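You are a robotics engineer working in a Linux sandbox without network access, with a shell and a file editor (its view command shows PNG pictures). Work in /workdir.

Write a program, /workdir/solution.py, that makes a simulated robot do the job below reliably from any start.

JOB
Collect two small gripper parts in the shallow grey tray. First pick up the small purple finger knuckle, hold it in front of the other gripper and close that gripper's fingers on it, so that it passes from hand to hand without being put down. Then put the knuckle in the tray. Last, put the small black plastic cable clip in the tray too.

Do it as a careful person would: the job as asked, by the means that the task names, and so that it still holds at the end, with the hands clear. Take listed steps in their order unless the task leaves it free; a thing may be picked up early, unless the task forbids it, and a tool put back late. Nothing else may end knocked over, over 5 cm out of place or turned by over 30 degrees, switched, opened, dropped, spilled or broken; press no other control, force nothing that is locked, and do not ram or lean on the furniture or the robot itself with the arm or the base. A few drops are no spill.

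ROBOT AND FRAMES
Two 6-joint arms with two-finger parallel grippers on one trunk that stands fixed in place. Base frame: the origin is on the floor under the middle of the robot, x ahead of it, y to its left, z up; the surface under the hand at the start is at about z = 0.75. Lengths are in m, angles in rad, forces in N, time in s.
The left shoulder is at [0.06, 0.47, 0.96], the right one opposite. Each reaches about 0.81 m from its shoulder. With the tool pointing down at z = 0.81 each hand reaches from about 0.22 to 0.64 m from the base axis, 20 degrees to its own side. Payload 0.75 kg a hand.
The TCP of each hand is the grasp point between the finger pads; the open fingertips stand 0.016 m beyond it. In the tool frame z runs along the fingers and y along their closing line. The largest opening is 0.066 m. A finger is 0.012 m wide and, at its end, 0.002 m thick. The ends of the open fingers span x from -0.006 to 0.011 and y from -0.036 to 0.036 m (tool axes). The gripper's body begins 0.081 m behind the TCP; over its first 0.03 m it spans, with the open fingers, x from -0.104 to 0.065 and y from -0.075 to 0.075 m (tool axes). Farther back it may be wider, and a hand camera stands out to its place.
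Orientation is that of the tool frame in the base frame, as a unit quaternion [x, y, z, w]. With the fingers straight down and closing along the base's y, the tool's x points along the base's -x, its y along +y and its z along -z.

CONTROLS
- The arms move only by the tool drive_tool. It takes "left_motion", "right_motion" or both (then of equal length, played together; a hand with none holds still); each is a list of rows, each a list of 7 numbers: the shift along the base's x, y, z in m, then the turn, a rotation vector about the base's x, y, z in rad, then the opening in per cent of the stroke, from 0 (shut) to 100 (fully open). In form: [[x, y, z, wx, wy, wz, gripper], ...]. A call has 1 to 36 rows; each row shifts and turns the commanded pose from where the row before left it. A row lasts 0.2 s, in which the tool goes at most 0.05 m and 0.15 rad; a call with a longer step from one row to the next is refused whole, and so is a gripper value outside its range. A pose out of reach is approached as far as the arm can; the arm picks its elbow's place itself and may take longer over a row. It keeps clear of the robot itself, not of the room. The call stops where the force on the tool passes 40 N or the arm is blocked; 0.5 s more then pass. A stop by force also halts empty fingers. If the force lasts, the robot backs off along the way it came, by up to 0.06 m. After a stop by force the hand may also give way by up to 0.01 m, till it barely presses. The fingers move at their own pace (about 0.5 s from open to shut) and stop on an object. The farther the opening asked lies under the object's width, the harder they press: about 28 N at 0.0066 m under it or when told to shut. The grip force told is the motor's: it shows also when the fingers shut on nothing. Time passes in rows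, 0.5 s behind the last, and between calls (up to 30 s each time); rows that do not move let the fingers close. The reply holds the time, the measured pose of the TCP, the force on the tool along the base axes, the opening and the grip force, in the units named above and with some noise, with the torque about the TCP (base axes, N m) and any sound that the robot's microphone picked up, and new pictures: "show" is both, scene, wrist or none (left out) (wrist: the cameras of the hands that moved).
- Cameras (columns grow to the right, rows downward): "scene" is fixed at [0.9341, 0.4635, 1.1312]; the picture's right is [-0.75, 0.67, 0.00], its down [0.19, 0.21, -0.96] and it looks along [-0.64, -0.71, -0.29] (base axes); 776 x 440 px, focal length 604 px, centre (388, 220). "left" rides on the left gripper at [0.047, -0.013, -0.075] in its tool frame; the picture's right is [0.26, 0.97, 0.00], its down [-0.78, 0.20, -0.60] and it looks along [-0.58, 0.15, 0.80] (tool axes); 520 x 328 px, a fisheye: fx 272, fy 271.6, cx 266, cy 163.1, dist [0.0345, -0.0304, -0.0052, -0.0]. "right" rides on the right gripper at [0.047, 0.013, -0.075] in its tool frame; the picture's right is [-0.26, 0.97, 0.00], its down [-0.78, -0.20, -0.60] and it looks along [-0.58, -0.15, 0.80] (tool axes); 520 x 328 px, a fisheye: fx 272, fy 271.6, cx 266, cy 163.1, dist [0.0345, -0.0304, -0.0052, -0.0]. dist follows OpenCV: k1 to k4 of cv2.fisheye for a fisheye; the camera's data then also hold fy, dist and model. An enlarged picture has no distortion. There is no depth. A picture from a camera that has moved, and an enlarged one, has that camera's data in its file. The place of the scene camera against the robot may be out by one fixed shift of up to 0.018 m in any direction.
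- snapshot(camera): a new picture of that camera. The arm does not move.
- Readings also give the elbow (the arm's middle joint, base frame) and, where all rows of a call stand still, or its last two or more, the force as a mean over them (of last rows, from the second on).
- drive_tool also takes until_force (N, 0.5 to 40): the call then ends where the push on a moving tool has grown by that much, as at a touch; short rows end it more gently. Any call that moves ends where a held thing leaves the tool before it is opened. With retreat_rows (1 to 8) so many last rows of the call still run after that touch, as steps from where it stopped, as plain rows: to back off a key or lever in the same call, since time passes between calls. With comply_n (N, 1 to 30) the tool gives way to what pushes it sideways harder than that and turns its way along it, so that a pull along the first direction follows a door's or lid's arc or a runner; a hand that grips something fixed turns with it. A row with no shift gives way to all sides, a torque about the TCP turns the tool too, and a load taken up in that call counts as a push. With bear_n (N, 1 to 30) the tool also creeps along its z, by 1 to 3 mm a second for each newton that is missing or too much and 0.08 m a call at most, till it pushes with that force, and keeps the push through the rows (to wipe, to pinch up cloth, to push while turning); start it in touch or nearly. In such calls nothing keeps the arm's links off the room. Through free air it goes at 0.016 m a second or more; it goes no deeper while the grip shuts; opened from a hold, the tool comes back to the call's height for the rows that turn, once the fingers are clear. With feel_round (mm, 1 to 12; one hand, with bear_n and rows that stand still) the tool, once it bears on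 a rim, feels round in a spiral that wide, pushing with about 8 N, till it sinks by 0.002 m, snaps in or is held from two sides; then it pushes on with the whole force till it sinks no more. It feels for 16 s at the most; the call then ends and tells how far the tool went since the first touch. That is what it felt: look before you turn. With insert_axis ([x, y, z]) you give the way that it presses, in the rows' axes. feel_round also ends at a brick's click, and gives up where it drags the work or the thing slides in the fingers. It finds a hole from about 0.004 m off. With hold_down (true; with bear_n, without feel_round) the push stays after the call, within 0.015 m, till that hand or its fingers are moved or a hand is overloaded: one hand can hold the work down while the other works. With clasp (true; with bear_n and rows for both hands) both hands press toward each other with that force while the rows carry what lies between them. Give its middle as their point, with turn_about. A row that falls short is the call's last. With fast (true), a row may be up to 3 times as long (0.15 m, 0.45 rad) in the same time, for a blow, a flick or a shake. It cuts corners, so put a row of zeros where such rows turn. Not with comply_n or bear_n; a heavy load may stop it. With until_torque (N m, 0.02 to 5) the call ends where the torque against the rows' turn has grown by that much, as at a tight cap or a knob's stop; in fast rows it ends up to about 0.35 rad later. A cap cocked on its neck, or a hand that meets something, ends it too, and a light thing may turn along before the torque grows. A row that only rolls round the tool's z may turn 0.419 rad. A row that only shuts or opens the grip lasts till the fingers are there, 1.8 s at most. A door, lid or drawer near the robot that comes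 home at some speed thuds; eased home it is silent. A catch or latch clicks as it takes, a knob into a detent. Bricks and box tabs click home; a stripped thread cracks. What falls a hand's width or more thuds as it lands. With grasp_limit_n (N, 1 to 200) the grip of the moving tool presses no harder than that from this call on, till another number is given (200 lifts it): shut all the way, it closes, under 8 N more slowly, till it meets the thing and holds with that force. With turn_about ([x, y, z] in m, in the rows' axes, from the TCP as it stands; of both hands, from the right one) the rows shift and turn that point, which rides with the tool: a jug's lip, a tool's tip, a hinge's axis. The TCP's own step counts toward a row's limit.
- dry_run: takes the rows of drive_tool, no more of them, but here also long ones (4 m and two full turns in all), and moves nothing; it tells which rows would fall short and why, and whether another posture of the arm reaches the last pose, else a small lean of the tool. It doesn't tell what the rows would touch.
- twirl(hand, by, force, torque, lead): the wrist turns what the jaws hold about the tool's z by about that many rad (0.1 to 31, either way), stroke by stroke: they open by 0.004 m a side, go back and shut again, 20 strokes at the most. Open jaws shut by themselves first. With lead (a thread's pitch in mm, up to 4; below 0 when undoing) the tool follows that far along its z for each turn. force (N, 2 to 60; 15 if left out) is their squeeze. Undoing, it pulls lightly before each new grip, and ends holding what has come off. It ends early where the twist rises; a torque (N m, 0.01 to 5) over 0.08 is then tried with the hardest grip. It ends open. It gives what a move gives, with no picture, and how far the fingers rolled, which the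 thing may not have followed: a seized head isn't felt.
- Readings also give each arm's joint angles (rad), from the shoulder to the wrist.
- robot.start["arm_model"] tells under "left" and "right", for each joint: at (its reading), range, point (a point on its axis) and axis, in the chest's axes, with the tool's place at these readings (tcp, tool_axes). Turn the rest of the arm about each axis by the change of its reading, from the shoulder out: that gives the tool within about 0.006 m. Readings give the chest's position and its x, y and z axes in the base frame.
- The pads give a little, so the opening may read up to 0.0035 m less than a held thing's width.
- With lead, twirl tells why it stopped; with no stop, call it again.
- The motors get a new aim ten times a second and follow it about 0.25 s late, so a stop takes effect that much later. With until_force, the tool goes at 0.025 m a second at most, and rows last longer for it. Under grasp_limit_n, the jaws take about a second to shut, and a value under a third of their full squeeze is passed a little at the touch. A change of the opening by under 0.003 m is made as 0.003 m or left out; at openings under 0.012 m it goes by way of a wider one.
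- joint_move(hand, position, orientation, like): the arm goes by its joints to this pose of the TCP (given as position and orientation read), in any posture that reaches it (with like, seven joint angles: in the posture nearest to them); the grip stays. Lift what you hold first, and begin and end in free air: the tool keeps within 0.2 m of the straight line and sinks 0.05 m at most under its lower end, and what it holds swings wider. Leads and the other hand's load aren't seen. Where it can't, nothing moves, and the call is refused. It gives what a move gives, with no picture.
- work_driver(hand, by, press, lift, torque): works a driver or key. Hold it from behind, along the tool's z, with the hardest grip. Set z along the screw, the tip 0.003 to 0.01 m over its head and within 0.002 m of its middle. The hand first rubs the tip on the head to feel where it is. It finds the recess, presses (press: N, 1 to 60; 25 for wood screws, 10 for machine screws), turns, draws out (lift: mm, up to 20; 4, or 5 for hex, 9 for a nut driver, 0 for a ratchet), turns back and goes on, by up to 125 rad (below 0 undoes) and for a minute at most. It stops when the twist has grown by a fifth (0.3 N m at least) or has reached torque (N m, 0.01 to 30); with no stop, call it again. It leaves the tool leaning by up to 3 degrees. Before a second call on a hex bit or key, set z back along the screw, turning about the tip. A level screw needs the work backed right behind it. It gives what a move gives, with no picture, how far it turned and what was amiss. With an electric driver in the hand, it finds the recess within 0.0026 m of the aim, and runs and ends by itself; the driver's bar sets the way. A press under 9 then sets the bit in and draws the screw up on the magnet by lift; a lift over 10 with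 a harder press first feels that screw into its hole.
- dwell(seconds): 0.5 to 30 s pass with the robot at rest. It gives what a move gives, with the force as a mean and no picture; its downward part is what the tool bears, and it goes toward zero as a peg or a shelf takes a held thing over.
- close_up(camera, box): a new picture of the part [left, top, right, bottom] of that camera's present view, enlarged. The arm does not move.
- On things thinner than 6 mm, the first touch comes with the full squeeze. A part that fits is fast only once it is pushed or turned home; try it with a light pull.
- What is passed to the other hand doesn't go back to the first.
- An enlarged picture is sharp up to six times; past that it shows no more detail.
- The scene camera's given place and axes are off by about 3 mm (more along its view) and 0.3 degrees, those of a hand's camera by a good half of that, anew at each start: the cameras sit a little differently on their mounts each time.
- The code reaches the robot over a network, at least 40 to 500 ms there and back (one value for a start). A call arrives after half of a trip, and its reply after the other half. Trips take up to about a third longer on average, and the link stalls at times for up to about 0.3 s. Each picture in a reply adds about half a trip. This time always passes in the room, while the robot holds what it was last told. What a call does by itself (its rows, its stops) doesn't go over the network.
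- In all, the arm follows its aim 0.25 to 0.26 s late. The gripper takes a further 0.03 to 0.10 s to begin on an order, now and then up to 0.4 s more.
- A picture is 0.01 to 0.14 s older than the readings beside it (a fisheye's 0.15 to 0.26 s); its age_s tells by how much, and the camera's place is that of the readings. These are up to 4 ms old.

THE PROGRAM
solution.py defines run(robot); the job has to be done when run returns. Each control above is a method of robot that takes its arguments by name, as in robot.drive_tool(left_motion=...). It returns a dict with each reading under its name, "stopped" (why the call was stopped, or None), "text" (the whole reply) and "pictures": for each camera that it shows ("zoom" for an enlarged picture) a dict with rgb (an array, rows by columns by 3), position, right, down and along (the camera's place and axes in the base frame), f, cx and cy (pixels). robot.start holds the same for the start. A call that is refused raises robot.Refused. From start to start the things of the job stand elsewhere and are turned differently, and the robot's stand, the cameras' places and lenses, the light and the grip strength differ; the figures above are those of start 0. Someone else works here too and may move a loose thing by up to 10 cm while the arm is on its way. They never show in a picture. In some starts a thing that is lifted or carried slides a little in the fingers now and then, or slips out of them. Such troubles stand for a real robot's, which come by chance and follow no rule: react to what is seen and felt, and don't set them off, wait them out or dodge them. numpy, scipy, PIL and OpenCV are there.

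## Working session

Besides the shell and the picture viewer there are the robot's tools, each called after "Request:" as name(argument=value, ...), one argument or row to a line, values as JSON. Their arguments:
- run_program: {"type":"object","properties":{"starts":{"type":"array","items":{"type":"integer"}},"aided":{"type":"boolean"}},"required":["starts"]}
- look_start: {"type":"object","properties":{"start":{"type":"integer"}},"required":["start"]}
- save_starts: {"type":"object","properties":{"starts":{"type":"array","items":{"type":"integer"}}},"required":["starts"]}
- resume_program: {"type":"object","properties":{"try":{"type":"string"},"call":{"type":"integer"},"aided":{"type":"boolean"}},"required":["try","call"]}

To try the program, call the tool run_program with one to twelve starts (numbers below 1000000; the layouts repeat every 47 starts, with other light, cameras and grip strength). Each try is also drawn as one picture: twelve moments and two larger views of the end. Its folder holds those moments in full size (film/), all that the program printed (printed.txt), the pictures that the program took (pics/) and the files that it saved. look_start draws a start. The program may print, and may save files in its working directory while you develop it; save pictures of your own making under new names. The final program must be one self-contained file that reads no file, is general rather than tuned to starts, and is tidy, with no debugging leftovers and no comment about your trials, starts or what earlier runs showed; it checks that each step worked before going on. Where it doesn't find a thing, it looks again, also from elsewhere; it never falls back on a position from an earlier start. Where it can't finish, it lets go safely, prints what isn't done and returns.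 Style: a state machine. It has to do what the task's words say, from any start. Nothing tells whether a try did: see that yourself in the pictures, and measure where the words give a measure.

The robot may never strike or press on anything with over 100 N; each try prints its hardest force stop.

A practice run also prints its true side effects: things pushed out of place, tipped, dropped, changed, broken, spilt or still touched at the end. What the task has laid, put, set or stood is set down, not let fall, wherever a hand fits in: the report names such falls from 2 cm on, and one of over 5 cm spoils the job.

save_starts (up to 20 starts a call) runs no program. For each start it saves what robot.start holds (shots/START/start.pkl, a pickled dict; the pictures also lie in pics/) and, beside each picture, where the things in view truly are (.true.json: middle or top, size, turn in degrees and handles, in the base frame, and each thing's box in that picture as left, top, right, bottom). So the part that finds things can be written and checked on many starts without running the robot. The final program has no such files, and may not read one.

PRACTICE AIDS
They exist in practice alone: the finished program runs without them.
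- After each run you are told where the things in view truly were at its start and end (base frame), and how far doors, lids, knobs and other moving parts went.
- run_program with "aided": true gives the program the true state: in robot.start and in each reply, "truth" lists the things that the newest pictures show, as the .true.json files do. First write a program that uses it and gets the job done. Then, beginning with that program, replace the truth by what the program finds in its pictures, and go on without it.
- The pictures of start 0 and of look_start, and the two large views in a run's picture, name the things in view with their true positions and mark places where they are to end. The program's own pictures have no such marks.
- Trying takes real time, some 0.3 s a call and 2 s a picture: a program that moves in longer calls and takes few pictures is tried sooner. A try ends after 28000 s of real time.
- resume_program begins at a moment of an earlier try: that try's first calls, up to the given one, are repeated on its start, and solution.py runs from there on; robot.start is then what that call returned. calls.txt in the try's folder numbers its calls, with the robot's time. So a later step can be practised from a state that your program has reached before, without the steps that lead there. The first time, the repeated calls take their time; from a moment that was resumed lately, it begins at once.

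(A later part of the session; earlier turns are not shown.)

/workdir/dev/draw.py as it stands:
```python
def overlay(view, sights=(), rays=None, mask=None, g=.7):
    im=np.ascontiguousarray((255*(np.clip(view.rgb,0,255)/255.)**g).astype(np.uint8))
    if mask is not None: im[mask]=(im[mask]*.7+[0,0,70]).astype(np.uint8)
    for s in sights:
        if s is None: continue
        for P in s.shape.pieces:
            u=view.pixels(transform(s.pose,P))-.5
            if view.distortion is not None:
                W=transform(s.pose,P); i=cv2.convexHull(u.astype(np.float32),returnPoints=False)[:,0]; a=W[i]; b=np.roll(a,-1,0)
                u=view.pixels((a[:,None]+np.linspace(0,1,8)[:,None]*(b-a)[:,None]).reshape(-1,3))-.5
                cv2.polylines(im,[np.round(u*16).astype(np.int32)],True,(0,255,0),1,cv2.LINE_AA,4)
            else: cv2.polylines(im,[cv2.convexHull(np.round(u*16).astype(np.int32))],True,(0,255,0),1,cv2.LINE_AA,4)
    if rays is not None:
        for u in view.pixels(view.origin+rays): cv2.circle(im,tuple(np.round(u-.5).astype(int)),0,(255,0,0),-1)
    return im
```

```bash
cd /workdir && cat dev/src/3_arm.py
```

```text
# ------------------------------------------------------------------------------------------- arms

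UPPER_ARM, FOREARM, HAND = np.hypot(0.0595, 0.3), 0.3, 0.1998
ELBOW_OFFSET = np.arctan2(0.0595, 0.3)
FRICTION = np.array([2.2, 19, 6, 3, 4, 2.5]) * 1e-3  # How far each joint trails its aim (rad).
FULL_GAP = 0.066
DECK_X, DECK_Z = 0.2, 0.832  # The front and the top of the slab that carries the arms.
BODY = np.array([  # The hand's outermost points, from the fingertips: cameras, rail and wrist.
    (x, side * y, z) for side in (1, -1) for x, y, z in (
        (0.062, 0.03, -0.094), (-0.107, 0.025, -0.097), (-0.118, 0.025, -0.155),
        (0.02, 0.075, -0.097), (-0.02, 0.075, -0.097), (0.04, 0.04, -0.25), (-0.04, 0.04, -0.25))])
TOO_HARD = 40  # No pose is used that costs more than this.


class Arm:
    """One arm. Its poses are those of the point midway between the fingertips."""

    def __init__(self, robot, side, readings):
        self.robot, self.side, self.readings = robot, side, readings
        self.outward = 1 if side == "left" else -1
        self.shoulder = np.array([0.06, 0.47 * self.outward, 0.96])
        self.tips = shift(3.1 * MM, 0, 16.2 * MM)
        self.calibrated = False
        self.gap = FULL_GAP
        self.held = None  # A Sighting of what the fingers hold, from the fingertips.

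    @property
    def tool(self):
        axes = Rotation.from_quat(self.readings[f"{self.side}_orientation"]).as_matrix()
        return make_pose(self.readings[f"{self.side}_position"], axes)

    @property
    def pose(self):
        return self.tool @ self.tips

    @property
    def width(self):
        return self.readings[f"{self.side}_gripper_width"]

    def pose_at(self, joints):
        waist, shoulder, elbow, twist, pitch, roll = np.moveaxis(joints, -1, 0)
        return (shift(*self.shoulder) @ turn("z", waist) @ turn("y", shoulder + ELBOW_OFFSET) @ shift(z=UPPER_ARM)
                @ turn("y", elbow - ELBOW_OFFSET) @ shift(z=FOREARM)
                @ turn("z", twist) @ turn("y", pitch) @ turn("z", roll) @ shift(z=HAND) @ self.tips)

    def wrist_at(self, pose):
        return place_of(pose @ inverse(self.tips) @ shift(z=-HAND)) - self.shoulder

    def joints_at(self, pose):
        wrist = self.wrist_at(pose)
        x, y, z = np.moveaxis(wrist, -1, 0)
        bend = np.arccos(np.clip((length(wrist) ** 2 - UPPER_ARM ** 2 - FOREARM ** 2) / (2 * UPPER_ARM * FOREARM), -1, 1))
        waist = np.arctan2(y, x)
        lean = np.arctan2(np.hypot(x, y), z) - np.arctan2(FOREARM * np.sin(bend), UPPER_ARM + FOREARM * np.cos(bend))
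        rest = turn("y", -lean - bend) @ turn("z", -waist) @ pose
        return np.stack([waist, lean - ELBOW_OFFSET, bend + ELBOW_OFFSET,
                         np.arctan2(rest[..., 1, 2], rest[..., 0, 2]),
                         np.arccos(np.clip(rest[..., 2, 2], -1, 1)),
                         np.arctan2(rest[..., 2, 1], -rest[..., 2, 0])], -1)

    def strain(self, pose):
        """The cost of a pose for being near the ends of the joints' ranges, the bench or the robot."""
        _, shoulder, elbow, twist, pitch, roll = np.moveaxis(self.joints_at(pose), -1, 0)
        stretch = length(self.wrist_at(pose))
        body = transform(pose, BODY)
        floor = np.where(body[..., 0] < DECK_X, DECK_Z, TABLE_Z)
        return (excess(stretch, 0.575, 0.01) + excess(stretch, 0.594, 0.001)
                + excess(shoulder, 1.12, 0.04) + excess(shoulder, 1.18, 0.005) + excess(elbow, 2.7, 0.05)
                + excess(abs(pitch - 1.2), 0.75, 0.04) + excess(abs(twist), 2.7, 0.06) + excess(abs(roll), 2.7, 0.06)
                + excess(floor - body[..., 2], -0.035, 0.005).max(-1))

    def leaning(self, point, lean):
        """The hand at the point, with its fingers pointing down and away from the shoulder."""
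        away = point - self.shoulder
        return (shift(*np.moveaxis(point, -1, 0)) @ turn("z", np.arctan2(away[..., 1], away[..., 0]))
                @ turn("y", -lean) @ DOWN)

    def headroom(self, pose):
        """How far the hand and what it holds stay above everything low on the bench."""
        ends = self.held_points() if self.held else np.zeros((1, 3))
        points = transform(pose, np.vstack([BODY, ends, np.zeros(3)]))
        return np.min(points[..., 2] - np.where(points[..., 0] < DECK_X, DECK_Z + 0.02, CLUTTER_Z), axis=-1)

    def held_points(self):
        return transform(self.held.pose, self.held.shape.points)

    def play(self, steps):
        """Run rows of shifts and turns, and check that nothing stopped them or was lost."""
        opening = 100 * min(self.gap / FULL_GAP, 1.0)
        rows = [[*map(float, step), float(opening)] for step in steps]
        for first in range(0, len(rows), 36):
            reply = self.robot.drive_tool(**{f"{self.side}_motion": rows[first:first + 36]})
            self.readings.update(reply)
            if self.held and self.width < 4 * MM:
                self.held = None
                raise Setback(f"the part has slipped from the {self.side} hand")
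            if reply["stopped"]:
                raise Setback(f"the {self.side} arm was stopped: {reply['stopped']}")

    def grip(self, gap):
        self.gap = gap
        self.play(np.zeros((3, 6)))

    def follow(self, path, pace):
        """Run along a path of joint angles, starting and ending gently and aiming ahead of friction."""
        poses = self.pose_at(path)
        effort = np.max([length(np.diff(place_of(poses), axis=0)) / pace,
                         length(turn_between(poses[:-1], poses[1:])) / 0.1,
                         abs(np.diff(path, axis=0)).max(axis=1) / 0.14], axis=0)
        effort = np.r_[0, np.cumsum(effort + 1e-9)]
        count = int(np.ceil(effort[-1])) + 2
        speed = np.minimum(np.minimum(np.arange(count), np.arange(count)[::-1]) + 1, 3)
        timed = np.array([np.interp(effort[-1] * np.cumsum(speed) / speed.sum(), effort, joint) for joint in path.T]).T
        last_stretch = path[-1] - path[max(np.searchsorted(effort, effort[-1] - 1.5) - 1, 0)]
        lead = FRICTION * np.sign(last_stretch) * (abs(last_stretch) > 1.2e-3)
        aims = self.pose_at(np.vstack([path[0], timed + lead, path[-1] + lead, path[-1]])) @ inverse(self.tips)
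        self.play(np.c_[np.diff(place_of(aims), axis=0), turn_between(aims[:-1], aims[1:])])

    def line(self, start, goal):
        shares = np.linspace(0, 1, 12)[:, None]
        poses = shift(*(place_of(start) + shares * (place_of(goal) - place_of(start))).T)
        poses[:, :3, :3] = Rotation.from_rotvec(shares * turn_between(start, goal)).as_matrix() @ axes_of(start)
        return self.joints_at(poses)

    def move(self, goal, tolerance=1.5 * MM, pace=0.015):
        """Go straight to a pose nearby, and make up for falling short."""
        for _ in range(3):
            self.follow(self.line(self.pose, goal), pace)
            if length(place_of(goal) - place_of(self.pose)) < tolerance:
                break

    def travel(self, goal):
        """Go to any pose by the joints, high enough to pass over the things on the bench."""
        start = self.pose
        above_start, above_goal = (shift(z=max(-self.headroom(pose), 0)) @ pose for pose in (start, goal))
        shares = np.linspace(0, 1, 60)
        first, last = self.joints_at(above_start), self.joints_at(above_goal)
        level = first + shares[:, None] * (last - first)
        for lift in np.arange(0, 0.5, 0.02):
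            arc = level - lift * np.outer(np.sin(np.pi * shares), [0, 1, 0, 0, 0, 0])
            if self.headroom(self.pose_at(arc)).min() > -3 * MM:
                break
        self.follow(np.vstack([self.line(start, above_start), arc, self.line(above_goal, goal)]), 0.028)
        if length(place_of(goal) - place_of(self.pose)) > 6 * MM:
            self.move(goal, 6 * MM)

    def back_off(self, distance):
        self.move(self.pose @ shift(z=-distance), 0.02)

    def park(self):
        goal = self.leaning(np.array([0.3, 0.33 * self.outward, 0.98]), 0.0)
        if length(place_of(goal) - place_of(self.pose)) > 0.02:
            self.travel(goal)


# ------------------------------------------------------------------------------------------ plans

PLAY = 14 * MM  # The fingers are opened this much wider than what they take or let go of.
LOOK_BACK = shift(0.018, 0, -0.075)  # From a grip to where the hand's camera has a good view of it.


def cheapest(cost, *choices):
    best = np.argmin(cost)
    return (cost[best], *(choice[best] for choice in choices))


def plan_grip(arm, sighting, for_hand_over=False):
    """The cost and the pose, from the part, of the best grip; it leans only as far as reach needs."""
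    shape = sighting.shape
    along, lean, tip, yaw, roll = combinations(
        shape.grips, np.arange(-45, 46, 5) * DEG, np.arange(-20, 21, 4) * DEG, np.arange(-24, 25, 8) * DEG, (0, np.pi))
    height = 1.5 * MM + 4.9 * MM * abs(np.sin(lean)) + (shape.size[1] + PLAY + 2 * MM) / 2 * abs(np.sin(tip))
    grips = (shift(along) @ turn("z", yaw) @ shift(-3 * MM * np.sin(lean), 0, height)
             @ turn("y", lean) @ turn("x", tip) @ DOWN @ turn("z", roll))
    poses = sighting.pose @ grips
    cost = (arm.strain(poses) + (lean / 0.35) ** 2 + (tip / 0.11) ** 2 + (yaw / 0.18) ** 2
            + excess(height, shape.size[2] / 2 + MM, MM)
            + 0.25 * abs(arm.joints_at(poses)[:, 5] - arm.joints_at(arm.pose)[5]))
    if for_hand_over:
        cost += excess(-lean * np.sign(along), 0, DEG)
    return cheapest(cost, grips)


def finger_profile():
    """Points round a finger's end, as seen along the closing line."""
    corners = finger_pieces(0, 0.02)[0][[4, 0, 2, 6]] * [1, 0, 1]
    return np.vstack([np.linspace(first, last, 12) for first, last in zip(corners, corners[1:])])


def plan_hand_over(giver, receiver):
    """The cost, the giver's pose, and the receiver's grip from the knuckle.

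    The knuckle is held upright by its lower boss. The receiver takes the upper one from the other
    side, with its fingers closing the same way and its camera above, looking down on the knuckle.
    """
    held = giver.held
    giver_tips = inverse(held.pose)
    upright = shift(*held.shape.middle) @ turn("z", np.pi if giver_tips[0, 3] > 0 else 0.0)

    slant, along, depth = combinations(np.arange(130, 171, 10) * DEG, [9 * MM, 11 * MM], [4 * MM, 2 * MM])
    grips = upright @ shift(along) @ turn("y", slant) @ DOWN @ shift(z=depth)
    profile = finger_profile()
    apart = transform(grips, profile)[:, :, None] - transform(giver_tips, profile)
    room = length(apart[..., [0, 2]]).min(axis=(1, 2))
    grip_cost = (((slant - 150 * DEG) / 0.2) ** 2 + excess(along, 9 * MM, 1.5 * MM) + excess(-depth, -4 * MM, 1.5 * MM)
                 + excess(-room, -7 * MM, 0.8 * MM))

    choice, x, z, heading, tilt = combinations(np.arange(len(grips)), (0.4, 0.44), (0.88, 0.91, 0.94, 0.98),
                                               np.arange(-40, 41, 10) * DEG, np.arange(-10, 41, 10) * DEG)
    knuckle = (shift(x, 0, z) @ turn("z", heading - giver.outward * np.pi / 2) @ turn("y", tilt - np.pi / 2)
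               @ inverse(upright))
    giving, taking = knuckle @ giver_tips, knuckle @ grips[choice.astype(int)]
    cost = (grip_cost[choice.astype(int)] + giver.strain(giving) + receiver.strain(taking)
            + receiver.strain(taking @ LOOK_BACK)
            + excess(-giver.headroom(giving), 0, 0.01) + excess(-receiver.headroom(taking), 0, 0.01)
            + (heading / 0.6) ** 2 + (tilt / 0.3) ** 2 + (z - 0.88) / 0.05 + (0.44 - x) / 0.1)
    return cheapest(cost, giving, grips[choice.astype(int)])


def lowest_on(surface_z, poses, points):
    """The poses, raised or lowered till the lowest of the hand's points is at the surface."""
    return shift(z=surface_z - transform(poses, points)[..., 2].min(axis=-1)) @ poses


def plan_place(arm, tray, held, taken=()):
    """The cost and the pose, from the tray, where the held part rests on its floor, clear of the rest."""
    x, y, lean, roll = combinations(np.arange(-45, 46, 7.5) * MM, np.arange(-20, 21, 10) * MM,
                                    np.arange(0, 46, 5) * DEG, np.arange(-60, 61, 30) * DEG)
    spots = np.c_[x, y, np.zeros(len(x))]
    part = transform(held.pose, held.shape.points[::4])
    fingers = np.vstack([piece for height in np.arange(1, 5) * 0.01
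                         for piece in finger_pieces(held.shape.size[1] + PLAY, height)])
    points = np.vstack([part, fingers])
    poses = inverse(tray.pose) @ arm.leaning(transform(tray.pose, spots), lean) @ turn("z", roll)
    middles = transform(poses, held.middle)[:, 0]
    poses = lowest_on(TRAY_FLOOR + MM, shift(x - middles[:, 0], y - middles[:, 1]) @ poses, points)

    placed = transform(poses, points)
    low = placed[..., 2] < TRAY.size[2] + 6 * MM
    to_wall = np.where(low, np.min(TRAY_INSIDE - abs(placed[..., :2]), axis=-1), 1).min(axis=1)
    slope = np.arccos(np.minimum(abs((poses @ held.pose)[:, 2, 2]), 1))
    cost = (arm.strain(tray.pose @ poses) + excess(-to_wall, -0.022, 0.004) + (slope / 0.35) ** 2
            + excess(lean, 20 * DEG, 0.15) + (roll / 0.8) ** 2)
    for other in taken:
        cost += excess(-np.where(low, length(placed[..., :2] - other[:2]), 1).min(axis=1), -0.034, 0.005)
    if not taken:
        reach = length(transform(tray.pose, spots) - arm.shoulder)
        cost += excess(-abs(x), -0.03, 0.02) + (reach.max() - reach) / 0.02  # Leave the near end for the next.
    return cheapest(cost, poses)
```

```bash
cd /workdir && cat dev/src/4_job.py; cat dev/tail.py; cat dev/build.py
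```

```text
# ------------------------------------------------------------------------------------------- eyes


class Eyes:
    """The scene camera and the two hand cameras."""

    def __init__(self, robot, arms):
        self.robot, self.arms = robot, arms
        self.first = robot.start["pictures"]
        self.gains = {camera: colour_gain(picture) for camera, picture in self.first.items()}
        self.mounts = {side: inverse(arm.tool) @ Lens(self.first[side]).pose for side, arm in arms.items()}

    def lens(self, camera):
        pose = self.arms[camera].tool @ self.mounts[camera] if camera in self.arms else None
        return Lens(self.first[camera], pose)

    def view(self, camera, picture):
        view = View(picture, self.gains[camera])
        if camera in self.arms:
            arm = self.arms[camera]
            fingers = view.silhouette(finger_pieces(arm.width, 0.04), arm.pose)
            view.hidden = grow(fingers, 0.8 * MM / view.pixel_size(place_of(arm.pose)))
        return view

    def look(self, camera):
        return self.view(camera, self.robot.snapshot(camera=camera)["pictures"][camera])

    def zoom(self, camera, point, radius):
        """An enlarged picture of what lies within the radius round the point."""
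        lens = self.lens(camera)
        half = np.clip(radius / lens.pixel_size(point), 30, lens.size[1] / 2)
        centre = np.clip(lens.pixels(point)[0], half, lens.size - half)
        box = [int(edge) for edge in (*(centre - half), *(centre + half))]
        return self.view(camera, self.robot.close_up(camera=camera, box=box)["pictures"]["zoom"])

    def calibrate(self, arm):
        """Measure where the wide open fingertips stand from the hand's camera."""
        if not arm.calibrated and arm.width > FULL_GAP - MM:
            fingers = find_fingers(self.zoom(arm.side, place_of(arm.pose), 0.048), arm.pose, FULL_GAP)
            if fingers:
                arm.tips = shift(*place_of(inverse(arm.tool) @ fingers.pose))
                arm.calibrated = True

    def find(self, camera, part, view=None, where=lambda point: True):
        """The part, if this camera shows it at a place that passes the test, or None."""
        for point in list(filter(where, part.candidates(view or self.look(camera))))[:4]:
            sighting = part.recognise(self.zoom(camera, point, 0.03), point)
            if sighting:
                return sighting
        return None

    def follow(self, arm, part, expected, slack, radius=0.027):
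        return part.follow(self.zoom(arm.side, expected.middle, radius), expected, slack)


# -------------------------------------------------------------------------------------------- job


class State(Enum):
    SURVEY = "survey"
    PICK_KNUCKLE = "pick_knuckle"
    HAND_OVER = "hand_over"
    PLACE_KNUCKLE = "place_knuckle"
    PICK_CLIP = "pick_clip"
    PLACE_CLIP = "place_clip"
    CHECK = "check"
    RECOVER = "recover"
    GIVE_UP = "give_up"
    DONE = "done"


class Job:
    """Each state is the method of its name, and returns the state that follows."""

    TRIES = 7  # Setbacks that one state may have.
    LOOKOUTS = [(0.36, 0.12), (0.5, 0.06), (0.3, -0.02), (0.52, -0.08), (0.33, 0.27), (0.46, 0.2)]

    def __init__(self, robot):
        self.robot = robot
        readings = dict(robot.start)
        self.arms = {side: Arm(robot, side, readings) for side in ("left", "right")}
        self.eyes = Eyes(robot, self.arms)
        self.giver, self.receiver = self.arms["left"], self.arms["right"]
        self.carrier = self.receiver  # The arm that last took a part toward the tray.
        self.tray = None
        self.picked_at = None
        self.passed = False
        self.stored = {}  # For each part seen in the tray, by name: where, from the tray.

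    def run(self):
        state, setbacks = State.SURVEY, Counter()
        while state is not State.DONE:
            try:
                state = getattr(self, state.value)()
            except (Setback, self.robot.Refused) as trouble:
                print(f"{state.value}: {trouble}")
                setbacks[state] += 1
                state = State.RECOVER if setbacks[state] < self.TRIES else State.GIVE_UP

    # The states

    def survey(self):
        for arm in self.arms.values():
            self.eyes.calibrate(arm)
        self.tray = self.search("tray", lambda camera: recognise_tray(self.eyes.look(camera))).on_table()
        return State.PICK_KNUCKLE

    def pick_knuckle(self):
        if self.passed and self.lies_in_tray(KNUCKLE):
            return State.PICK_CLIP
        knuckle = self.locate(KNUCKLE)
        if self.passed:
            self.pick(self.receiver, KNUCKLE, knuckle)
            return State.PLACE_KNUCKLE
        self.giver = min(self.arms.values(), key=lambda arm: (
            plan_grip(arm, knuckle, True)[0] + self.placing_cost(self.other(arm), knuckle)))
        self.receiver = self.other(self.giver)
        self.pick(self.giver, KNUCKLE, knuckle, True)
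        return State.HAND_OVER

    def hand_over(self):
        giver, receiver = self.giver, self.receiver
        grip = self.present()
        knuckle = replace(giver.held, pose=giver.pose @ giver.held.pose)
        receiver.gap = FULL_GAP
        receiver.travel(knuckle.pose @ grip @ LOOK_BACK)
        self.eyes.calibrate(receiver)
        knuckle = (self.eyes.follow(receiver, KNUCKLE, knuckle, HELD, 0.045)
                   or self.eyes.follow(receiver, KNUCKLE, knuckle, HELD, 0.08))
        if not knuckle:
            raise Setback(f"the {receiver.side} hand does not see the knuckle")
        self.take(receiver, KNUCKLE, knuckle, grip, HELD)

        giver.held = None
        self.passed = True
        giver.grip(knuckle.shape.size[1] + PLAY)
        giver.back_off(0.06)
        if receiver.width < 4 * MM:
            raise Setback("the knuckle has not stayed in the other hand")
        giver.gap = FULL_GAP
        giver.park()
        return State.PLACE_KNUCKLE

    def place_knuckle(self):
        self.place(self.receiver, KNUCKLE)
        return State.PICK_CLIP

    def pick_clip(self):
        clip = self.locate(CLIP)
        if self.over_tray(clip.middle) and self.lies_in_tray(CLIP):
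            return State.CHECK
        arm = min(self.arms.values(), key=lambda arm: (
            plan_grip(arm, clip)[0] + self.placing_cost(arm, clip) + 2 * (arm is not self.carrier)))
        self.pick(arm, CLIP, clip)
        return State.PLACE_CLIP

    def place_clip(self):
        self.place(self.carrier, CLIP)
        return State.CHECK

    def check(self):
        for part in KNUCKLE, CLIP:
            if not self.lies_in_tray(part):
                raise Setback(f"the {part.name} is not seen in the tray")
        for arm in self.arms.values():
            arm.park()
        print("Done: the knuckle has passed from hand to hand, and it and the clip lie in the tray.")
        return State.DONE

    def recover(self):
        """Draw the empty hands back, and go on from what is held and what lies in the tray."""
        for arm in self.arms.values():
            if arm.held and arm.width < 4 * MM:
                arm.held = None
            if not arm.held:
                if arm.gap < FULL_GAP:
                    arm.grip(max(arm.gap, 0.028))
                    arm.back_off(0.05)
                    arm.grip(FULL_GAP)
                if self.other(arm).held:
                    arm.park()
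        if self.tray is None:
            return State.SURVEY
        if KNUCKLE.name in self.stored:
            return State.PLACE_CLIP if self.carrier.held else State.PICK_CLIP
        if self.receiver.held:
            self.passed = True
            return State.PLACE_KNUCKLE
        return State.HAND_OVER if self.giver.held else State.PICK_KNUCKLE

    def give_up(self):
        for arm in sorted(self.arms.values(), key=lambda arm: arm.held is not None):
            try:
                if arm.held:
                    self.put_back(arm)
                arm.gap = FULL_GAP
                arm.park()
            except (Setback, self.robot.Refused) as trouble:
                print(f"give_up: {trouble}")
        undone = [] if self.passed else ["passing the knuckle from hand to hand"]
        undone += [f"putting the {part.name} in the tray" for part in (KNUCKLE, CLIP) if part.name not in self.stored]
        print("Not done:", "; ".join(undone or ["moving the hands clear"]))
        return State.DONE

    # Looking for things

    def other(self, arm):
        return self.arms["right" if arm.side == "left" else "left"]

    def search(self, name, spot):
        """Try each camera where it is, then the hands' cameras from over the bench."""
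        for camera in "scene", self.carrier.side, self.other(self.carrier).side:
            if sighting := spot(camera):
                return sighting
        for arm in self.carrier, self.other(self.carrier):
            if self.other(arm).held:
                continue
            self.other(arm).park()
            for x, y in self.LOOKOUTS:
                poses = arm.leaning(np.array([x, y * arm.outward, 0.89]), np.arange(0, 41, 5) * DEG)
                arm.travel(cheapest(arm.strain(poses) + np.arange(len(poses)) / 2, poses)[1])
                if sighting := spot(arm.side) or spot("scene"):
                    return sighting
        raise Setback(f"the {name} is nowhere to be seen")

    def locate(self, part):
        return self.search(part.name, lambda camera: self.eyes.find(camera, part)).on_table()

    def over_tray(self, point, tray=None):
        return np.all(abs(transform(inverse((tray or self.tray).pose), point)[0, :2]) < TRAY.size[:2] / 2)

    def lies_in_tray(self, part):
        """Whether one picture shows the tray with the part in it."""
        self.stored.pop(part.name, None)
        for camera in self.carrier.side, "scene":
            view = self.eyes.look(camera)
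            if tray := recognise_tray(view, self.tray):
                self.tray = tray.on_table()
                sighting = self.eyes.find(camera, part, view, lambda point: length(point - tray.middle) < 0.11)
                if sighting and self.over_tray(sighting.middle, tray):
                    self.stored[part.name] = transform(inverse(tray.pose), sighting.middle)[0]
                    return True
        return False

    # Handling things

    def placing_cost(self, arm, sighting):
        held = replace(sighting, pose=inverse(DOWN))
        return plan_place(arm, self.tray, held)[0]

    def pick(self, arm, part, sighting, for_hand_over=False):
        self.other(arm).park()
        arm.gap = FULL_GAP
        for _ in range(4):
            cost, grip = plan_grip(arm, sighting, for_hand_over)
            if cost > TOO_HARD:
                raise Setback(f"the {part.name} is out of the {arm.side} arm's reach")
            lookout = sighting.pose @ grip @ LOOK_BACK
            if length(turn_between(arm.pose, lookout)) > 0.5 or length(place_of(lookout) - place_of(arm.pose)) > 0.04:
                arm.travel(lookout)
            elif sighting.match > 1:
                break
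            self.eyes.calibrate(arm)
            sighting = (part.recognise(self.eyes.zoom(arm.side, sighting.middle, 0.045), sighting.middle)
                        or self.eyes.find(arm.side, part))
            if not sighting:
                raise Setback(f"the {part.name} is not where it was seen")
            sighting.match += 1
        else:
            raise Setback(f"the {part.name} does not keep its place")
        self.take(arm, part, sighting, grip, LYING)
        self.carrier, self.picked_at = arm, sighting.middle
        arm.move(shift(z=0.04) @ arm.pose, 0.02, 0.01)

    def take(self, arm, part, sighting, grip, slack):
        """Bring the fingers round the part, looking on the way, and close them on it."""
        width = sighting.shape.size[1]
        arm.gap = width + PLAY
        goal = sighting.pose @ grip
        for back in 0.03, 0.0, 0.0, 0.0:
            arm.move(goal @ shift(z=-back), 2.5 * MM if back else 1.5 * MM, 0.015 if back else 0.008)
            seen = self.eyes.follow(arm, part, sighting, slack)
            if not seen and not back:
                break
            if not seen or length(seen.middle - sighting.middle) > 0.015:
                raise Setback(f"the {part.name} is no longer where it was")
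            sighting = seen
            goal = sighting.pose @ grip if back else make_pose(place_of(sighting.pose @ grip), axes_of(goal))
            if np.all(abs(place_of(inverse(arm.pose) @ goal)) < np.array([2, 2, 1.5]) * MM):
                break
        arm.grip(width + 3 * MM)
        arm.grip(0.0)
        if not width - 4.5 * MM < arm.width < width + 2.5 * MM:
            raise Setback(f"the fingers closed to {arm.width / MM:.1f} mm, which is not the {part.name}'s width")
        in_hand = inverse(arm.pose) @ sighting.pose
        arm.held = replace(sighting, pose=shift(y=-transform(in_hand, place_of(grip))[0, 1]) @ in_hand)

    def check_hold(self, arm, part):
        """See how the part sits in the fingers; tells how far it has slid."""
        expected = replace(arm.held, pose=arm.pose @ arm.held.pose)
        seen = self.eyes.follow(arm, part, expected, HELD * [0.3, 0.3, 0.3, 1, 1, 1], 0.032)
        if not seen:
            return 0.0
        before = arm.held_points()
        arm.held = replace(seen, pose=inverse(arm.pose) @ seen.pose)
        return length(arm.held_points() - before).max()

    def present(self):
        """Hold the knuckle out for the other hand; gives that hand's grip."""
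        self.check_hold(self.giver, KNUCKLE)
        for _ in range(3):
            cost, pose, grip = plan_hand_over(self.giver, self.receiver)
            if cost > TOO_HARD:
                self.put_back(self.giver)
                raise Setback("the knuckle sits badly for the other hand, and is taken anew")
            self.giver.travel(pose)
            if self.check_hold(self.giver, KNUCKLE) < 2.5 * MM:
                break
        return grip

    def place(self, arm, part):
        self.carrier = arm
        tray, taken = self.tray, list(self.stored.values())
        for _ in range(4):
            cost, pose = plan_place(arm, tray, arm.held, taken)
            if cost > TOO_HARD:
                raise Setback(f"the tray is out of the {arm.side} arm's reach")
            arm.travel(shift(z=0.025) @ tray.pose @ pose @ shift(0.045, 0, -0.055))
            if tray := recognise_tray(self.eyes.look(arm.side), tray):
                cost, pose = plan_place(arm, tray, arm.held, taken)
                self.tray = tray.on_table()
            if tray and cost <= TOO_HARD:
                arm.move(shift(z=0.032) @ tray.pose @ pose, 4 * MM)
                seen = recognise_tray(self.eyes.look(arm.side), tray)
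                if seen and length(transform(seen.pose, place_of(pose)) - transform(tray.pose, place_of(pose))) < 0.012:
                    break
            tray = self.tray = self.search("tray", lambda camera: recognise_tray(self.eyes.look(camera), self.tray)).on_table()
        else:
            raise Setback("the tray does not keep its place")
        self.set_down(arm, make_pose(place_of(seen.pose @ pose), axes_of(tray.pose @ pose)))
        arm.gap = FULL_GAP
        arm.travel(shift(z=0.025) @ tray.pose @ pose @ shift(0.045, 0, -0.055))
        if not self.lies_in_tray(part):
            raise Setback(f"the {part.name} is not seen in the tray")

    def set_down(self, arm, pose):
        arm.move(pose, 2 * MM, 0.008)
        width, arm.held = arm.width, None
        arm.grip(width + PLAY)
        arm.move(shift(z=0.04) @ arm.pose, 0.02, 0.01)

    def put_back(self, arm):
        """Set what the hand holds down where it was picked up."""
        poses = arm.leaning(self.picked_at, np.arange(0, 41, 5) * DEG)
        poses = lowest_on(TABLE_Z, poses, np.vstack([arm.held_points(), np.zeros(3)]))
        pose = cheapest(arm.strain(poses) + np.arange(len(poses)) / 2, poses)[1]
        self.other(arm).park()
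        arm.travel(shift(z=0.04) @ pose)
        self.set_down(arm, pose)


def run(robot):
    Job(robot).run()


# ================================================================== development logging
import pickle, time as _time, traceback
@@DRAW@@
_LOG=open('log.txt','w'); _IMS=[]; _REC=[]; _JOB=[None]
np.set_printoptions(precision=1,suppress=True,linewidth=200)
def _log(*a):
    t=_JOB[0].arms['left'].readings['time_s'] if _JOB[0] else 0
    print('%5.1f'%t,*a,file=_LOG,flush=True)
def _show(view,s,label,mask=None):
    im=overlay(view,[s],mask=mask); k=260/im.shape[0]; im=cv2.resize(im,None,fx=k,fy=k,interpolation=cv2.INTER_AREA)
    if im.shape[1]>260 and view.focal[0]>1000: o=(im.shape[1]-260)//2; im=im[:,o:o+260]
    im=np.ascontiguousarray(im); cv2.putText(im,'%d %s %s'%(len(_IMS),label,'%.2f'%s.match if s else 'NONE'),(3,13),0,.42,(0,255,255),1); _IMS.append(im)
def _desc(s):
    if not s: return 'NONE'
    return 'm%.2f %s tilt %.0f yaw %.0f sh%.0f'%(s.match,s.middle*1000,np.degrees(np.arccos(np.clip(s.pose[2,2],-1,1))),np.degrees(np.arctan2(s.pose[1,0],s.pose[0,0])),s.shape.size[1]*1000)
def _wrap_vis(owner,name,vi):
    f=getattr(owner,name) if owner else globals()[name]
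    def g(*a,**k):
        t0=_time.process_time(); s=f(*a,**k); view=a[vi]
        _log('  see',len(_IMS),name,a[0].name if owner else '',_desc(s),'(%.1fs)'%(_time.process_time()-t0)); _show(view,s,name[:9])
        _REC.append((name,a[0].name if owner else None,view.src,view.gain,np.packbits(view.hidden),[(x.pose,[round(v,4) for v in x.shape.size]) if isinstance(x,Sighting) else x for x in a[vi+1:]],s and s.pose))
        return s
    if owner: setattr(owner,name,g)
    else: globals()[name]=g
_vi=View.__init__
def _vinit(self,picture,gain): _vi(self,picture,gain); self.src=picture; self.gain=gain
View.__init__=_vinit
_wrap_vis(Part,'recognise',1); _wrap_vis(Part,'follow',1); _wrap_vis(None,'recognise_tray',0); _wrap_vis(None,'find_fingers',0)
def _wrap_arm(name):
    f=getattr(Arm,name)
    def g(self,goal,*a,**k):
        n=self.calls=0
        try: f(self,goal,*a,**k)
        finally:
            if name=='grip': _log(' ',self.side,'grip %.0f -> %.1f'%(goal*1000,self.width*1000))
            else: _log(' ',self.side,name,place_of(goal)*1000,'tilt %.0f'%np.degrees(np.arccos(-goal[2,2])),'err',(place_of(self.pose)-place_of(goal))*1000,'%.1fdeg'%np.degrees(length(turn_between(goal,self.pose))),'n',self.calls,'F',np.array(self.readings[self.side+'_ft_force']))
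    setattr(Arm,name,g)
for _n in('move','travel','grip'): _wrap_arm(_n)
_play=Arm.play
def _p(self,steps):
    self.calls=getattr(self,'calls',0)+1
    try: _play(self,steps)
    except Setback:
        _log('  STOP',self.readings['stopped'],'|',self.readings['text'][:300].replace('\n',' ')); raise
    finally:
        for l in self.readings['text'].split('\n'):
            if 'sound' in l or 'heard' in l: _log('  SOUND',l)
Arm.play=_p
_JD=[]; _follow=Arm.follow
def _f(self,path,pace):
    try: _follow(self,path,pace)
    finally: _JD.append((self.side,path,pace,self.joints_at(self.pose),place_of(self.pose),self.readings[self.side+'_ft_force'],self.readings['stopped']))
Arm.follow=_f
def _wrap_state(name):
    f=getattr(Job,name)
    def g(self,*a,**k):
        _log('STATE' if not a else ' DO',name,*[getattr(x,'side',getattr(x,'name','')) for x in a])
        try: r=f(self,*a,**k)
        except Exception as e: _log('!!',name,e); raise
        if name in('check_hold','take') and a[0].held: _log('   held',a[0].held.middle*1000,'x',a[0].held.pose[:3,0]*100,r)
        if name=='lies_in_tray': _log('   ',r,{k:v*1000 for k,v in self.stored.items()})
        if name=='survey': _log('   tips',[place_of(a.tips)*1000 for a in self.arms.values()])
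        return r
    setattr(Job,name,g)
for _n in [s.value for s in State if s is not State.DONE]+['check_hold','take','lies_in_tray','put_back']: _wrap_state(_n)
def run(robot):
    job=_JOB[0]=Job(robot)
    try: job.run()
    except Exception: traceback.print_exc(); print(traceback.format_exc()[-600:])
    finally:
        rows=[[]]
        for im in _IMS:
            if sum(i.shape[1] for i in rows[-1])+im.shape[1]>1820: rows.append([])
            rows[-1].append(im)
        rows=[np.hstack(r+[np.zeros((260,1820-sum(i.shape[1] for i in r),3),np.uint8)]) for r in rows if r]
        for i in range(0,len(rows),5): cv2.imwrite('sheet%d.jpg'%(i//5),np.vstack(rows[i:i+5])[...,::-1])
        pickle.dump(_REC,open('rec.pkl','wb')); pickle.dump(_JD,open('joints.pkl','wb'))
import glob,sys
core=''.join(open(f).read() for f in sorted(glob.glob('/workdir/dev/src/*.py')))
if 'final' not in sys.argv: core+=open('/workdir/dev/tail.py').read().replace('@@DRAW@@',open('/workdir/dev/draw.py').read())
compile(core,'solution.py','exec'); open('/workdir/solution.py','w').write(core); print(core.count('\n'),'lines')
```

```bash
cd /workdir && ls runs && cat runs/008_start11/log.txt | cut -c1-200 | head -120
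```

```text
004_start1
005_start1
005_start2
006_start31
006_start6
007_start0
008_start11
008_start12
008_start13
008_start22
008_start3
008_start9
  0.0 STATE survey
  0.0   see 0 find_fingers  m0.99 [326.7 134.  992.4] tilt 179 yaw 180 sh96 (0.0s)
  0.0   see 1 find_fingers  m0.97 [ 410.6 -278.   990.4] tilt 179 yaw 180 sh96 (0.0s)
  0.0   see 2 recognise_tray  NONE (0.1s)
  0.0   see 3 recognise_tray  NONE (0.1s)
  0.0   see 4 recognise_tray  NONE (0.1s)
  5.9   left travel [300. 330. 980.] tilt 0 err [-1.1 -1.6  4.7] 1.0deg n 1 F [ 2.4 -1.8  2.4]
  9.3   right travel [ 360. -120.  890.] tilt 0 err [-0.6 -2.8 -3.6] 1.0deg n 1 F [-3.3 -3.3 -1.2]
  9.3   see 5 recognise_tray  NONE (0.1s)
  9.3   see 6 recognise_tray  NONE (0.1s)
 15.3   right move [500. -60. 890.] tilt 15 err [-0.3  1.6 -1.9] 0.2deg n 1 F [-1.8 -0.6 -2.4]
 15.3   right travel [500. -60. 890.] tilt 15 err [-0.3  1.6 -1.9] 0.2deg n 1 F [-1.8 -0.6 -2.4]
 15.3   see 7 recognise_tray  m0.90 [ 659.2 -115.1  758.4] tilt 1 yaw 23 sh100 (0.1s)
 15.3    tips [array([ 1.4,  0.8, 15.4]), array([ 2.4, -0.1, 16.6])]
 15.3 STATE pick_knuckle
 15.3   see 8 recognise knuckle m0.92 [460.9 151.9 748.5] tilt 1 yaw 167 sh14 (0.2s)
 23.4   right move [ 300. -330.  980.] tilt 0 err [ 0.6 -0.7 -2.2] 0.3deg n 1 F [-2.  -0.3 -3.3]
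 23.4   right travel [ 300. -330.  980.] tilt 0 err [ 0.6 -0.7 -2.2] 0.3deg n 1 F [-2.  -0.3 -3.3]
 29.1   left move [452.2 154.2 826.5] tilt 0 err [-0.7 -0.9 -2.3] 0.3deg n 1 F [ 13.4 -10.3   0. ]
 29.1   left travel [452.2 154.2 826.5] tilt 0 err [-0.7 -0.9 -2.3] 0.3deg n 1 F [ 13.4 -10.3   0. ]
 29.1   see 9 recognise knuckle m0.94 [462.  146.  755.5] tilt 3 yaw -20 sh14 (0.2s)
 29.1  DO take left knuckle   
 34.0   left move [452.8 148.1 780.9] tilt 3 err [-0.5 -0.4  0.7] 0.2deg n 2 F [-3.4  1.4 -0.4]
 34.0   see 10 follow knuckle m0.94 [460.9 143.6 756.7] tilt 3 yaw -20 sh14 (0.1s)
 40.7   left move [452.6 146.8 752.1] tilt 3 err [-0.4  0.7 -0.9] 0.2deg n 3 F [-1.   2.7 -2.2]
 40.7   see 11 follow knuckle m0.81 [460.  142.  756.3] tilt 3 yaw -20 sh14 (0.1s)
 43.2   left move [451.7 145.3 751.8] tilt 3 err [ 0.  -0.1  0. ] 0.3deg n 1 F [ 2.9 -2.1 -3.6]
 43.2   see 12 follow knuckle m0.79 [460.3 142.1 756.5] tilt 3 yaw -20 sh14 (0.1s)
 45.2   left grip 17 -> 16.9
 46.9   left grip 0 -> 13.0
 46.9    held [-10.5  -0.1  -4.8] x [-100.    -1.    -0.2] None
 49.5   left move [450.4 145.4 791.6] tilt 3 err [-0.1 -0.5 -5.8] 0.5deg n 1 F [ 9.7 -8.8 -2.6]
 49.5 STATE hand_over
 49.5  DO check_hold left knuckle
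 49.5   see 13 follow knuckle m0.58 [460.4 141.7 790.7] tilt 3 yaw -19 sh14 (0.1s)
 49.5    held [-10.6   0.7  -4.8] x [-100.     1.1    0.5] 0.0011093710470356092
 57.2   left travel [439.5  -2.9 868.7] tilt 80 err [ 1.4 -2.8  3.8] 2.0deg n 1 F [-5.5  1.8  0.4]
 57.2  DO check_hold left knuckle
 57.2   see 14 follow knuckle m0.72 [441.2  -3.6 884.1] tilt 82 yaw -81 sh14 (0.1s)
 57.2    held [-11.1   0.1  -4. ] x [-100.     0.7   -1.6] 0.0013893707306568625
 66.1   right move [441.1 -64.2 935.9] tilt 68 err [ 1.   0.3 -2.7] 0.3deg n 1 F [ 1.3  1.6 -2.8]
 66.1   right travel [441.1 -64.2 935.9] tilt 68 err [ 1.   0.3 -2.7] 0.3deg n 1 F [ 1.3  1.6 -2.8]
 66.1   see 15 follow knuckle m0.76 [433.6  14.2 871.4] tilt 83 yaw -27 sh14 (0.1s)
 66.1  DO take right knuckle   
 69.3   right move [439.  -10.4 890.2] tilt 67 err [-0.7 -1.5  0.8] 0.2deg n 1 F [-7.4 -5.9  0. ]
 69.3   see 16 follow knuckle m0.74 [440.3  13.1 873.6] tilt 84 yaw -23 sh14 (0.1s)
 76.2   right move [441.5  15.9 880.7] tilt 66 err [ 0.2  0.2 -1.1] 0.1deg n 3 F [-4.7 -3.2 -1.7]
 76.2   see 17 follow knuckle m0.73 [441.   13.8 873.8] tilt 85 yaw -20 sh14 (0.1s)
 78.5   right grip 17 -> 16.9
 80.1   right grip 0 -> 12.7
 80.1    held [-6.9 -0.   0.7] x [ 86.8  -0.1 -49.6] None
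 81.7   left grip 28 -> 28.1
 84.5   left move [443.   53.8 883.5] tilt 81 err [-0.  -0.2 -2.3] 0.3deg n 1 F [ 2.9 -2.5 -3.9]
 92.5   left move [300. 330. 980.] tilt 0 err [ 1.2  0.1 -2. ] 0.3deg n 1 F [ 4.8 -3.4 -1. ]
 92.5   left travel [300. 330. 980.] tilt 0 err [ 1.2  0.1 -2. ] 0.3deg n 1 F [ 4.8 -3.4 -1. ]
 92.5 STATE place_knuckle
101.6   right move [ 578.1 -160.2  812.9] tilt 25 err [4.  1.5 2.5] 0.7deg n 1 F [10.9  6.5 -3.4]
101.6   right travel [ 578.1 -160.2  812.9] tilt 25 err [4.  1.5 2.5] 0.7deg n 1 F [10.9  6.5 -3.4]
101.6   see 18 recognise_tray  NONE (0.1s)
101.6   see 19 recognise_tray  m0.82 [ 661.5 -102.   748.9] tilt 1 yaw 26 sh100 (0.1s)
104.9   right travel [ 579.2 -150.   807.6] tilt 30 err [-2.7 -1.3 -2.5] 0.7deg n 1 F [ 8.6  4.7 -4. ]
104.9   see 20 recognise_tray  NONE (0.1s)
104.9   see 21 recognise_tray  m0.77 [661.4 -98.7 750.4] tilt 1 yaw 26 sh100 (0.1s)
108.3   right travel [ 579.3 -146.9  807.6] tilt 30 err [0.5 0.1 2.6] 0.5deg n 1 F [-0.7 -0.7 -4.2]
108.3   see 22 recognise_tray  NONE (0.1s)
108.3   see 23 recognise_tray  m0.76 [661.3 -98.5 750.4] tilt 1 yaw 26 sh100 (0.1s)
111.6   right travel [ 579.2 -146.8  807.6] tilt 30 err [0.7 1.5 4.9] 0.3deg n 1 F [ 2.3  2.1 -1.8]
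111.6   see 24 recognise_tray  NONE (0.1s)
111.6   see 25 recognise_tray  m0.76 [661.4 -98.6 750.4] tilt 1 yaw 26 sh100 (0.1s)
111.6 !! place_knuckle the tray does not keep its place
111.6 STATE recover
111.6 STATE place_knuckle
114.9   right travel [ 579.3 -146.8  807.6] tilt 30 err [0.2 1.  3.2] 0.6deg n 1 F [-7.7 -3.  -0.3]
114.9   see 26 recognise_tray  NONE (0.1s)
114.9   see 27 recognise_tray  m0.77 [661.4 -98.  750.7] tilt 1 yaw 26 sh100 (0.1s)
118.2   right travel [ 579.3 -146.3  807.6] tilt 30 err [-0.   0.  -1.3] 0.3deg n 1 F [-5.8 -3.2 -1. ]
118.2   see 28 recognise_tray  NONE (0.1s)
118.2   see 29 recognise_tray  m0.76 [661.3 -99.6 750. ] tilt 1 yaw 26 sh100 (0.1s)
121.6   right travel [ 579.1 -147.8  807.6] tilt 30 err [ 1.9 -0.7  2.2] 0.5deg n 1 F [-3.  -2.1  0.7]
121.6   see 30 recognise_tray  NONE (0.1s)
121.6   see 31 recognise_tray  m0.77 [661.2 -99.6 750. ] tilt 1 yaw 27 sh100 (0.1s)
124.9   right travel [ 579.1 -147.9  807.6] tilt 30 err [-1.4  0.3 -0.1] 0.3deg n 1 F [-5.1 -2.6  1. ]
124.9   see 32 recognise_tray  NONE (0.1s)
124.9   see 33 recognise_tray  m0.77 [661.5 -97.6 750.8] tilt 2 yaw 26 sh100 (0.1s)
124.9 !! place_knuckle the tray does not keep its place
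124.9 STATE recover
124.9 STATE place_knuckle
128.2   right travel [ 579.4 -145.9  807.6] tilt 30 err [-0.7  0.7 -2.8] 0.3deg n 1 F [ 1.9  1.2 -0.3]
128.2   see 34 recognise_tray  NONE (0.1s)
128.2   see 35 recognise_tray  m0.77 [661.2 -99.3 750.1] tilt 1 yaw 27 sh100 (0.1s)
131.5   right travel [ 579.1 -147.5  807.6] tilt 30 err [ 0.9 -1.2  4.7] 0.5deg n 1 F [6.  3.9 2.1]
131.5   see 36 recognise_tray  NONE (0.1s)
131.5   see 37 recognise_tray  m0.76 [661.3 -98.5 750.5] tilt 1 yaw 27 sh100 (0.1s)
134.9   right travel [ 579.2 -146.8  807.6] tilt 30 err [-2.2 -1.3 -5.4] 0.8deg n 1 F [-1.4 -0.5  0.6]
134.9   see 38 recognise_tray  NONE (0.1s)
134.9   see 39 recognise_tray  m0.77 [661.1 -99.5 750.1] tilt 1 yaw 27 sh100 (0.1s)
142.0   right move [ 579.1 -147.8  807.6] tilt 30 err [ 1.1  0.5 -3.5] 0.3deg n 2 F [11.2  6.  -3.3]
142.0   right travel [ 579.1 -147.8  807.6] tilt 30 err [ 1.1  0.5 -3.5] 0.3deg n 2 F [11.2  6.  -3.3]
142.0   see 40 recognise_tray  NONE (0.1s)
142.0   see 41 recognise_tray  m0.77 [661.2 -99.3 750.1] tilt 1 yaw 27 sh100 (0.1s)
142.0 !! place_knuckle the tray does not keep its place
142.0 STATE recover
142.0 STATE place_knuckle
149.0   right move [ 579.1 -147.5  807.6] tilt 30 err [-0.6  0.6 -3.8] 0.5deg n 2 F [-6.8 -3.6 -3.3]
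149.0   right travel [ 579.1 -147.5  807.6] tilt 30 err [-0.6  0.6 -3.8] 0.5deg n 2 F [-6.8 -3.6 -3.3]
149.0   see 42 recognise_tray  NONE (0.1s)
149.0   see 43 recognise_tray  m0.77 [661.3 -98.5 750.4] tilt 1 yaw 26 sh100 (0.1s)
156.1   right move [ 579.2 -146.8  807.6] tilt 30 err [-0.3 -1.7 -5.2] 0.6deg n 2 F [10.1  6.  -2.2]
156.1   right travel [ 579.2 -146.8  807.6] tilt 30 err [-0.3 -1.7 -5.2] 0.6deg n 2 F [10.1  6.  -2.2]
156.1   see 44 recognise_tray  NONE (0.1s)
156.1   see 45 recognise_tray  m0.77 [661.4 -98.8 750.3] tilt 1 yaw 26 sh100 (0.1s)
163.2   right move [ 579.2 -147.1  807.6] tilt 30 err [-0.2  0.7 -3.9] 0.4deg n 2 F [10.   6.6 -3. ]
163.2   right travel [ 579.2 -147.1  807.6] tilt 30 err [-0.2  0.7 -3.9] 0.4deg n 2 F [10.   6.6 -3. ]
163.2   see 46 recognise_tray  NONE (0.1s)
163.2   see 47 recognise_tray  m0.76 [661.3 -98.8 750.4] tilt 1 yaw 26 sh100 (0.1s)
168.3   right move [ 579.2 -147.   807.6] tilt 30 err [-1.8 -0.5 -4.7] 0.6deg n 1 F [-4.4 -2.1  0.4]
168.3   right travel [ 579.2 -147.   807.6] tilt 30 err [-1.8 -0.5 -4.7] 0.6deg n 1 F [-4.4 -2.1  0.4]
168.3   see 48 recognise_tray  NONE (0.1s)
168.3   see 49 recognise_tray  m0.77 [661.4 -97.9 750.7] tilt 1 yaw 26 sh100 (0.1s)
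168.3 !! place_knuckle the tray does not keep its place
```

View /workdir/runs/008_start11/sheet0.jpg

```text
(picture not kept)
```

```bash
cd /workdir && tail -12 runs/008_start11/log.txt | cut -c1-330; cat dev/draw.py; cat dev/common.py; ls runs/008_start11/pics | head -50
```

```text
219.3   right travel [ 579.2 -147.5  807.6] tilt 30 err [-0.3  1.6  2.5] 0.3deg n 1 F [ 3.2  1.5 -1.4]
219.3   see 72 recognise_tray  NONE (0.1s)
219.3   see 73 recognise_tray  m0.76 [661.4 -97.5 750.9] tilt 2 yaw 26 sh100 (0.1s)
219.3 !! place_knuckle the tray does not keep its place
219.3 STATE give_up
219.3  DO put_back right
224.9   right travel [462.  146.  794.8] tilt 40 err [ 3.4 -1.2  0.5] 0.5deg n 1 F [0.3 2.5 1.1]
229.1   right move [462.  146.  754.8] tilt 40 err [-4.6 -6.2  4.6] 0.7deg n 3 F [5.1 7.3 5. ]
230.5   right grip 27 -> 26.8
232.4   STOP stopped in row 6 (right hand): the force on the tool passed its limit at 40 N (the readings are from after the stop); the commanded pose is now the measured one | time_s: 232.4 left_position: [0.3017, 0.3292, 0.9958] left_orientation: [0.261, 0.965, -0.001, 0.001] left_ft_force: [0.1, 0.1, 0.3] left_wrist_torque: [0
232.4   right move [456.4 139.1 796.2] tilt 39 err [ -3.6  -3.4 -38. ] 1.4deg n 1 F [ 9.  14.4  0.1]
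232.4 !! put_back the right arm was stopped: stopped in row 6 (right hand): the force on the tool passed its limit at 40 N (the readings are from after the stop); the commanded pose is now the measured one
def overlay(view, sights=(), rays=None, mask=None, g=.7):
    im=np.ascontiguousarray((255*(np.clip(view.rgb,0,255)/255.)**g).astype(np.uint8))
    if mask is not None: im[mask]=(im[mask]*.7+[0,0,70]).astype(np.uint8)
    for s in sights:
        if s is None: continue
        for P in s.shape.pieces:
            u=view.pixels(transform(s.pose,P))-.5
            if view.distortion is not None:
                W=transform(s.pose,P); i=cv2.convexHull(u.astype(np.float32),returnPoints=False)[:,0]; a=W[i]; b=np.roll(a,-1,0)
                u=view.pixels((a[:,None]+np.linspace(0,1,8)[:,None]*(b-a)[:,None]).reshape(-1,3))-.5
                cv2.polylines(im,[np.round(u*16).astype(np.int32)],True,(0,255,0),1,cv2.LINE_AA,4)
            else: cv2.polylines(im,[cv2.convexHull(np.round(u*16).astype(np.int32))],True,(0,255,0),1,cv2.LINE_AA,4)
    if rays is not None:
        for u in view.pixels(view.origin+rays): cv2.circle(im,tuple(np.round(u-.5).astype(int)),0,(255,0,0),-1)
    return im
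import pickle, json, numpy as np, cv2
def load(s):
    d=pickle.load(open(f'/workdir/shots/{s}/start.pkl','rb'));d.update(d['pictures']);return d
def truth(s):
    T={}
    for c in ('scene','left','right'):
        for t in json.load(open(f'/workdir/shots/{s}/pics/000_{c}.true.json'))['things']:
            T.setdefault(t['name'],dict(t,boxes={}))['boxes'][c]=t.get('box')
    return T
def save(name,rgb): cv2.imwrite('/workdir/view/'+name,np.ascontiguousarray(rgb[...,::-1]))
def cam_R(p): 
    R=np.array([p['right'],p['down'],p['along']],float).T
    u,_,vt=np.linalg.svd(R); return u@vt
def unproj(p,uv):
    uv=np.atleast_2d(np.array(uv,float))
    x=(uv[:,0]-p['cx'])/p['f']; y=(uv[:,1]-p['cy'])/p.get('fy',p['f'])
    if p.get('model')=='fisheye':
        rd=np.hypot(x,y); th=rd.copy(); k=p['dist']
        for _ in range(8): th=rd/(1+k[0]*th**2+k[1]*th**4+k[2]*th**6+k[3]*th**8)
        s=np.sin(th)/np.maximum(rd,1e-9); d=np.c_[x*s,y*s,np.cos(th)]
    else:
        d=np.c_[x,y,np.ones_like(x)]; d/=np.linalg.norm(d,axis=1)[:,None]
    return d@cam_R(p).T
def proj(p,X):
    c=(np.atleast_2d(X)-np.array(p['position']))@cam_R(p)
    if p.get('model')=='fisheye':
        r=np.hypot(c[:,0],c[:,1]); th=np.arctan2(r,c[:,2]);k=p['dist']
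        s=th*(1+k[0]*th**2+k[1]*th**4+k[2]*th**6+k[3]*th**8)/np.maximum(r,1e-9)
    else: s=1/c[:,2]
    return np.c_[p['cx']+p['f']*c[:,0]*s,p['cy']+p.get('fy',p['f'])*c[:,1]*s]
def hit(p,uv,z):
    d=unproj(p,uv); o=np.array(p['position']); return o+d*((z-o[2])/d[:,2])[:,None]
def sheet(name,ims,cols,scale=1.0,labels=None):
    ims=[np.repeat(i[...,None],3,2) if i.ndim==2 else i for i in ims]
    if scale!=1: ims=[cv2.resize(i,None,fx=scale,fy=scale,interpolation=cv2.INTER_AREA if scale<1 else cv2.INTER_CUBIC) for i in ims]
    h=max(i.shape[0] for i in ims); w=max(i.shape[1] for i in ims); rows=-(-len(ims)//cols)
    W=np.zeros((h*rows,w*cols,3),np.uint8)
    for i,z in enumerate(ims):
        W[i//cols*h:i//cols*h+z.shape[0],i%cols*w:i%cols*w+z.shape[1]]=z
        if labels: cv2.putText(W,str(labels[i]),(i%cols*w+3,i//cols*h+14),0,0.45,(0,255,255),1)
    save(name,W)
def gamma(im,g=0.6): return (255*(im/255.)**g).astype(np.uint8)
000_left.json
000_left.png
000_right.json
000_right.png
000_scene.json
000_scene.png
001_zoom.json
001_zoom.png
002_zoom.json
002_zoom.png
003_scene.json
003_scene.png
004_right.json
004_right.png
005_left.json
005_left.png
009_right.json
009_right.png
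010_scene.json
010_scene.png
014_right.json
014_right.png
015_scene.json
015_scene.png
016_zoom.json
016_zoom.png
023_zoom.json
023_zoom.png
027_zoom.json
027_zoom.png
032_zoom.json
032_zoom.png
034_zoom.json
034_zoom.png
039_zoom.json
039_zoom.png
042_zoom.json
042_zoom.png
046_zoom.json
046_zoom.png
049_zoom.json
049_zoom.png
054_zoom.json
054_zoom.png
066_right.json
066_right.png
067_scene.json
067_scene.png
069_right.json
069_right.png
```

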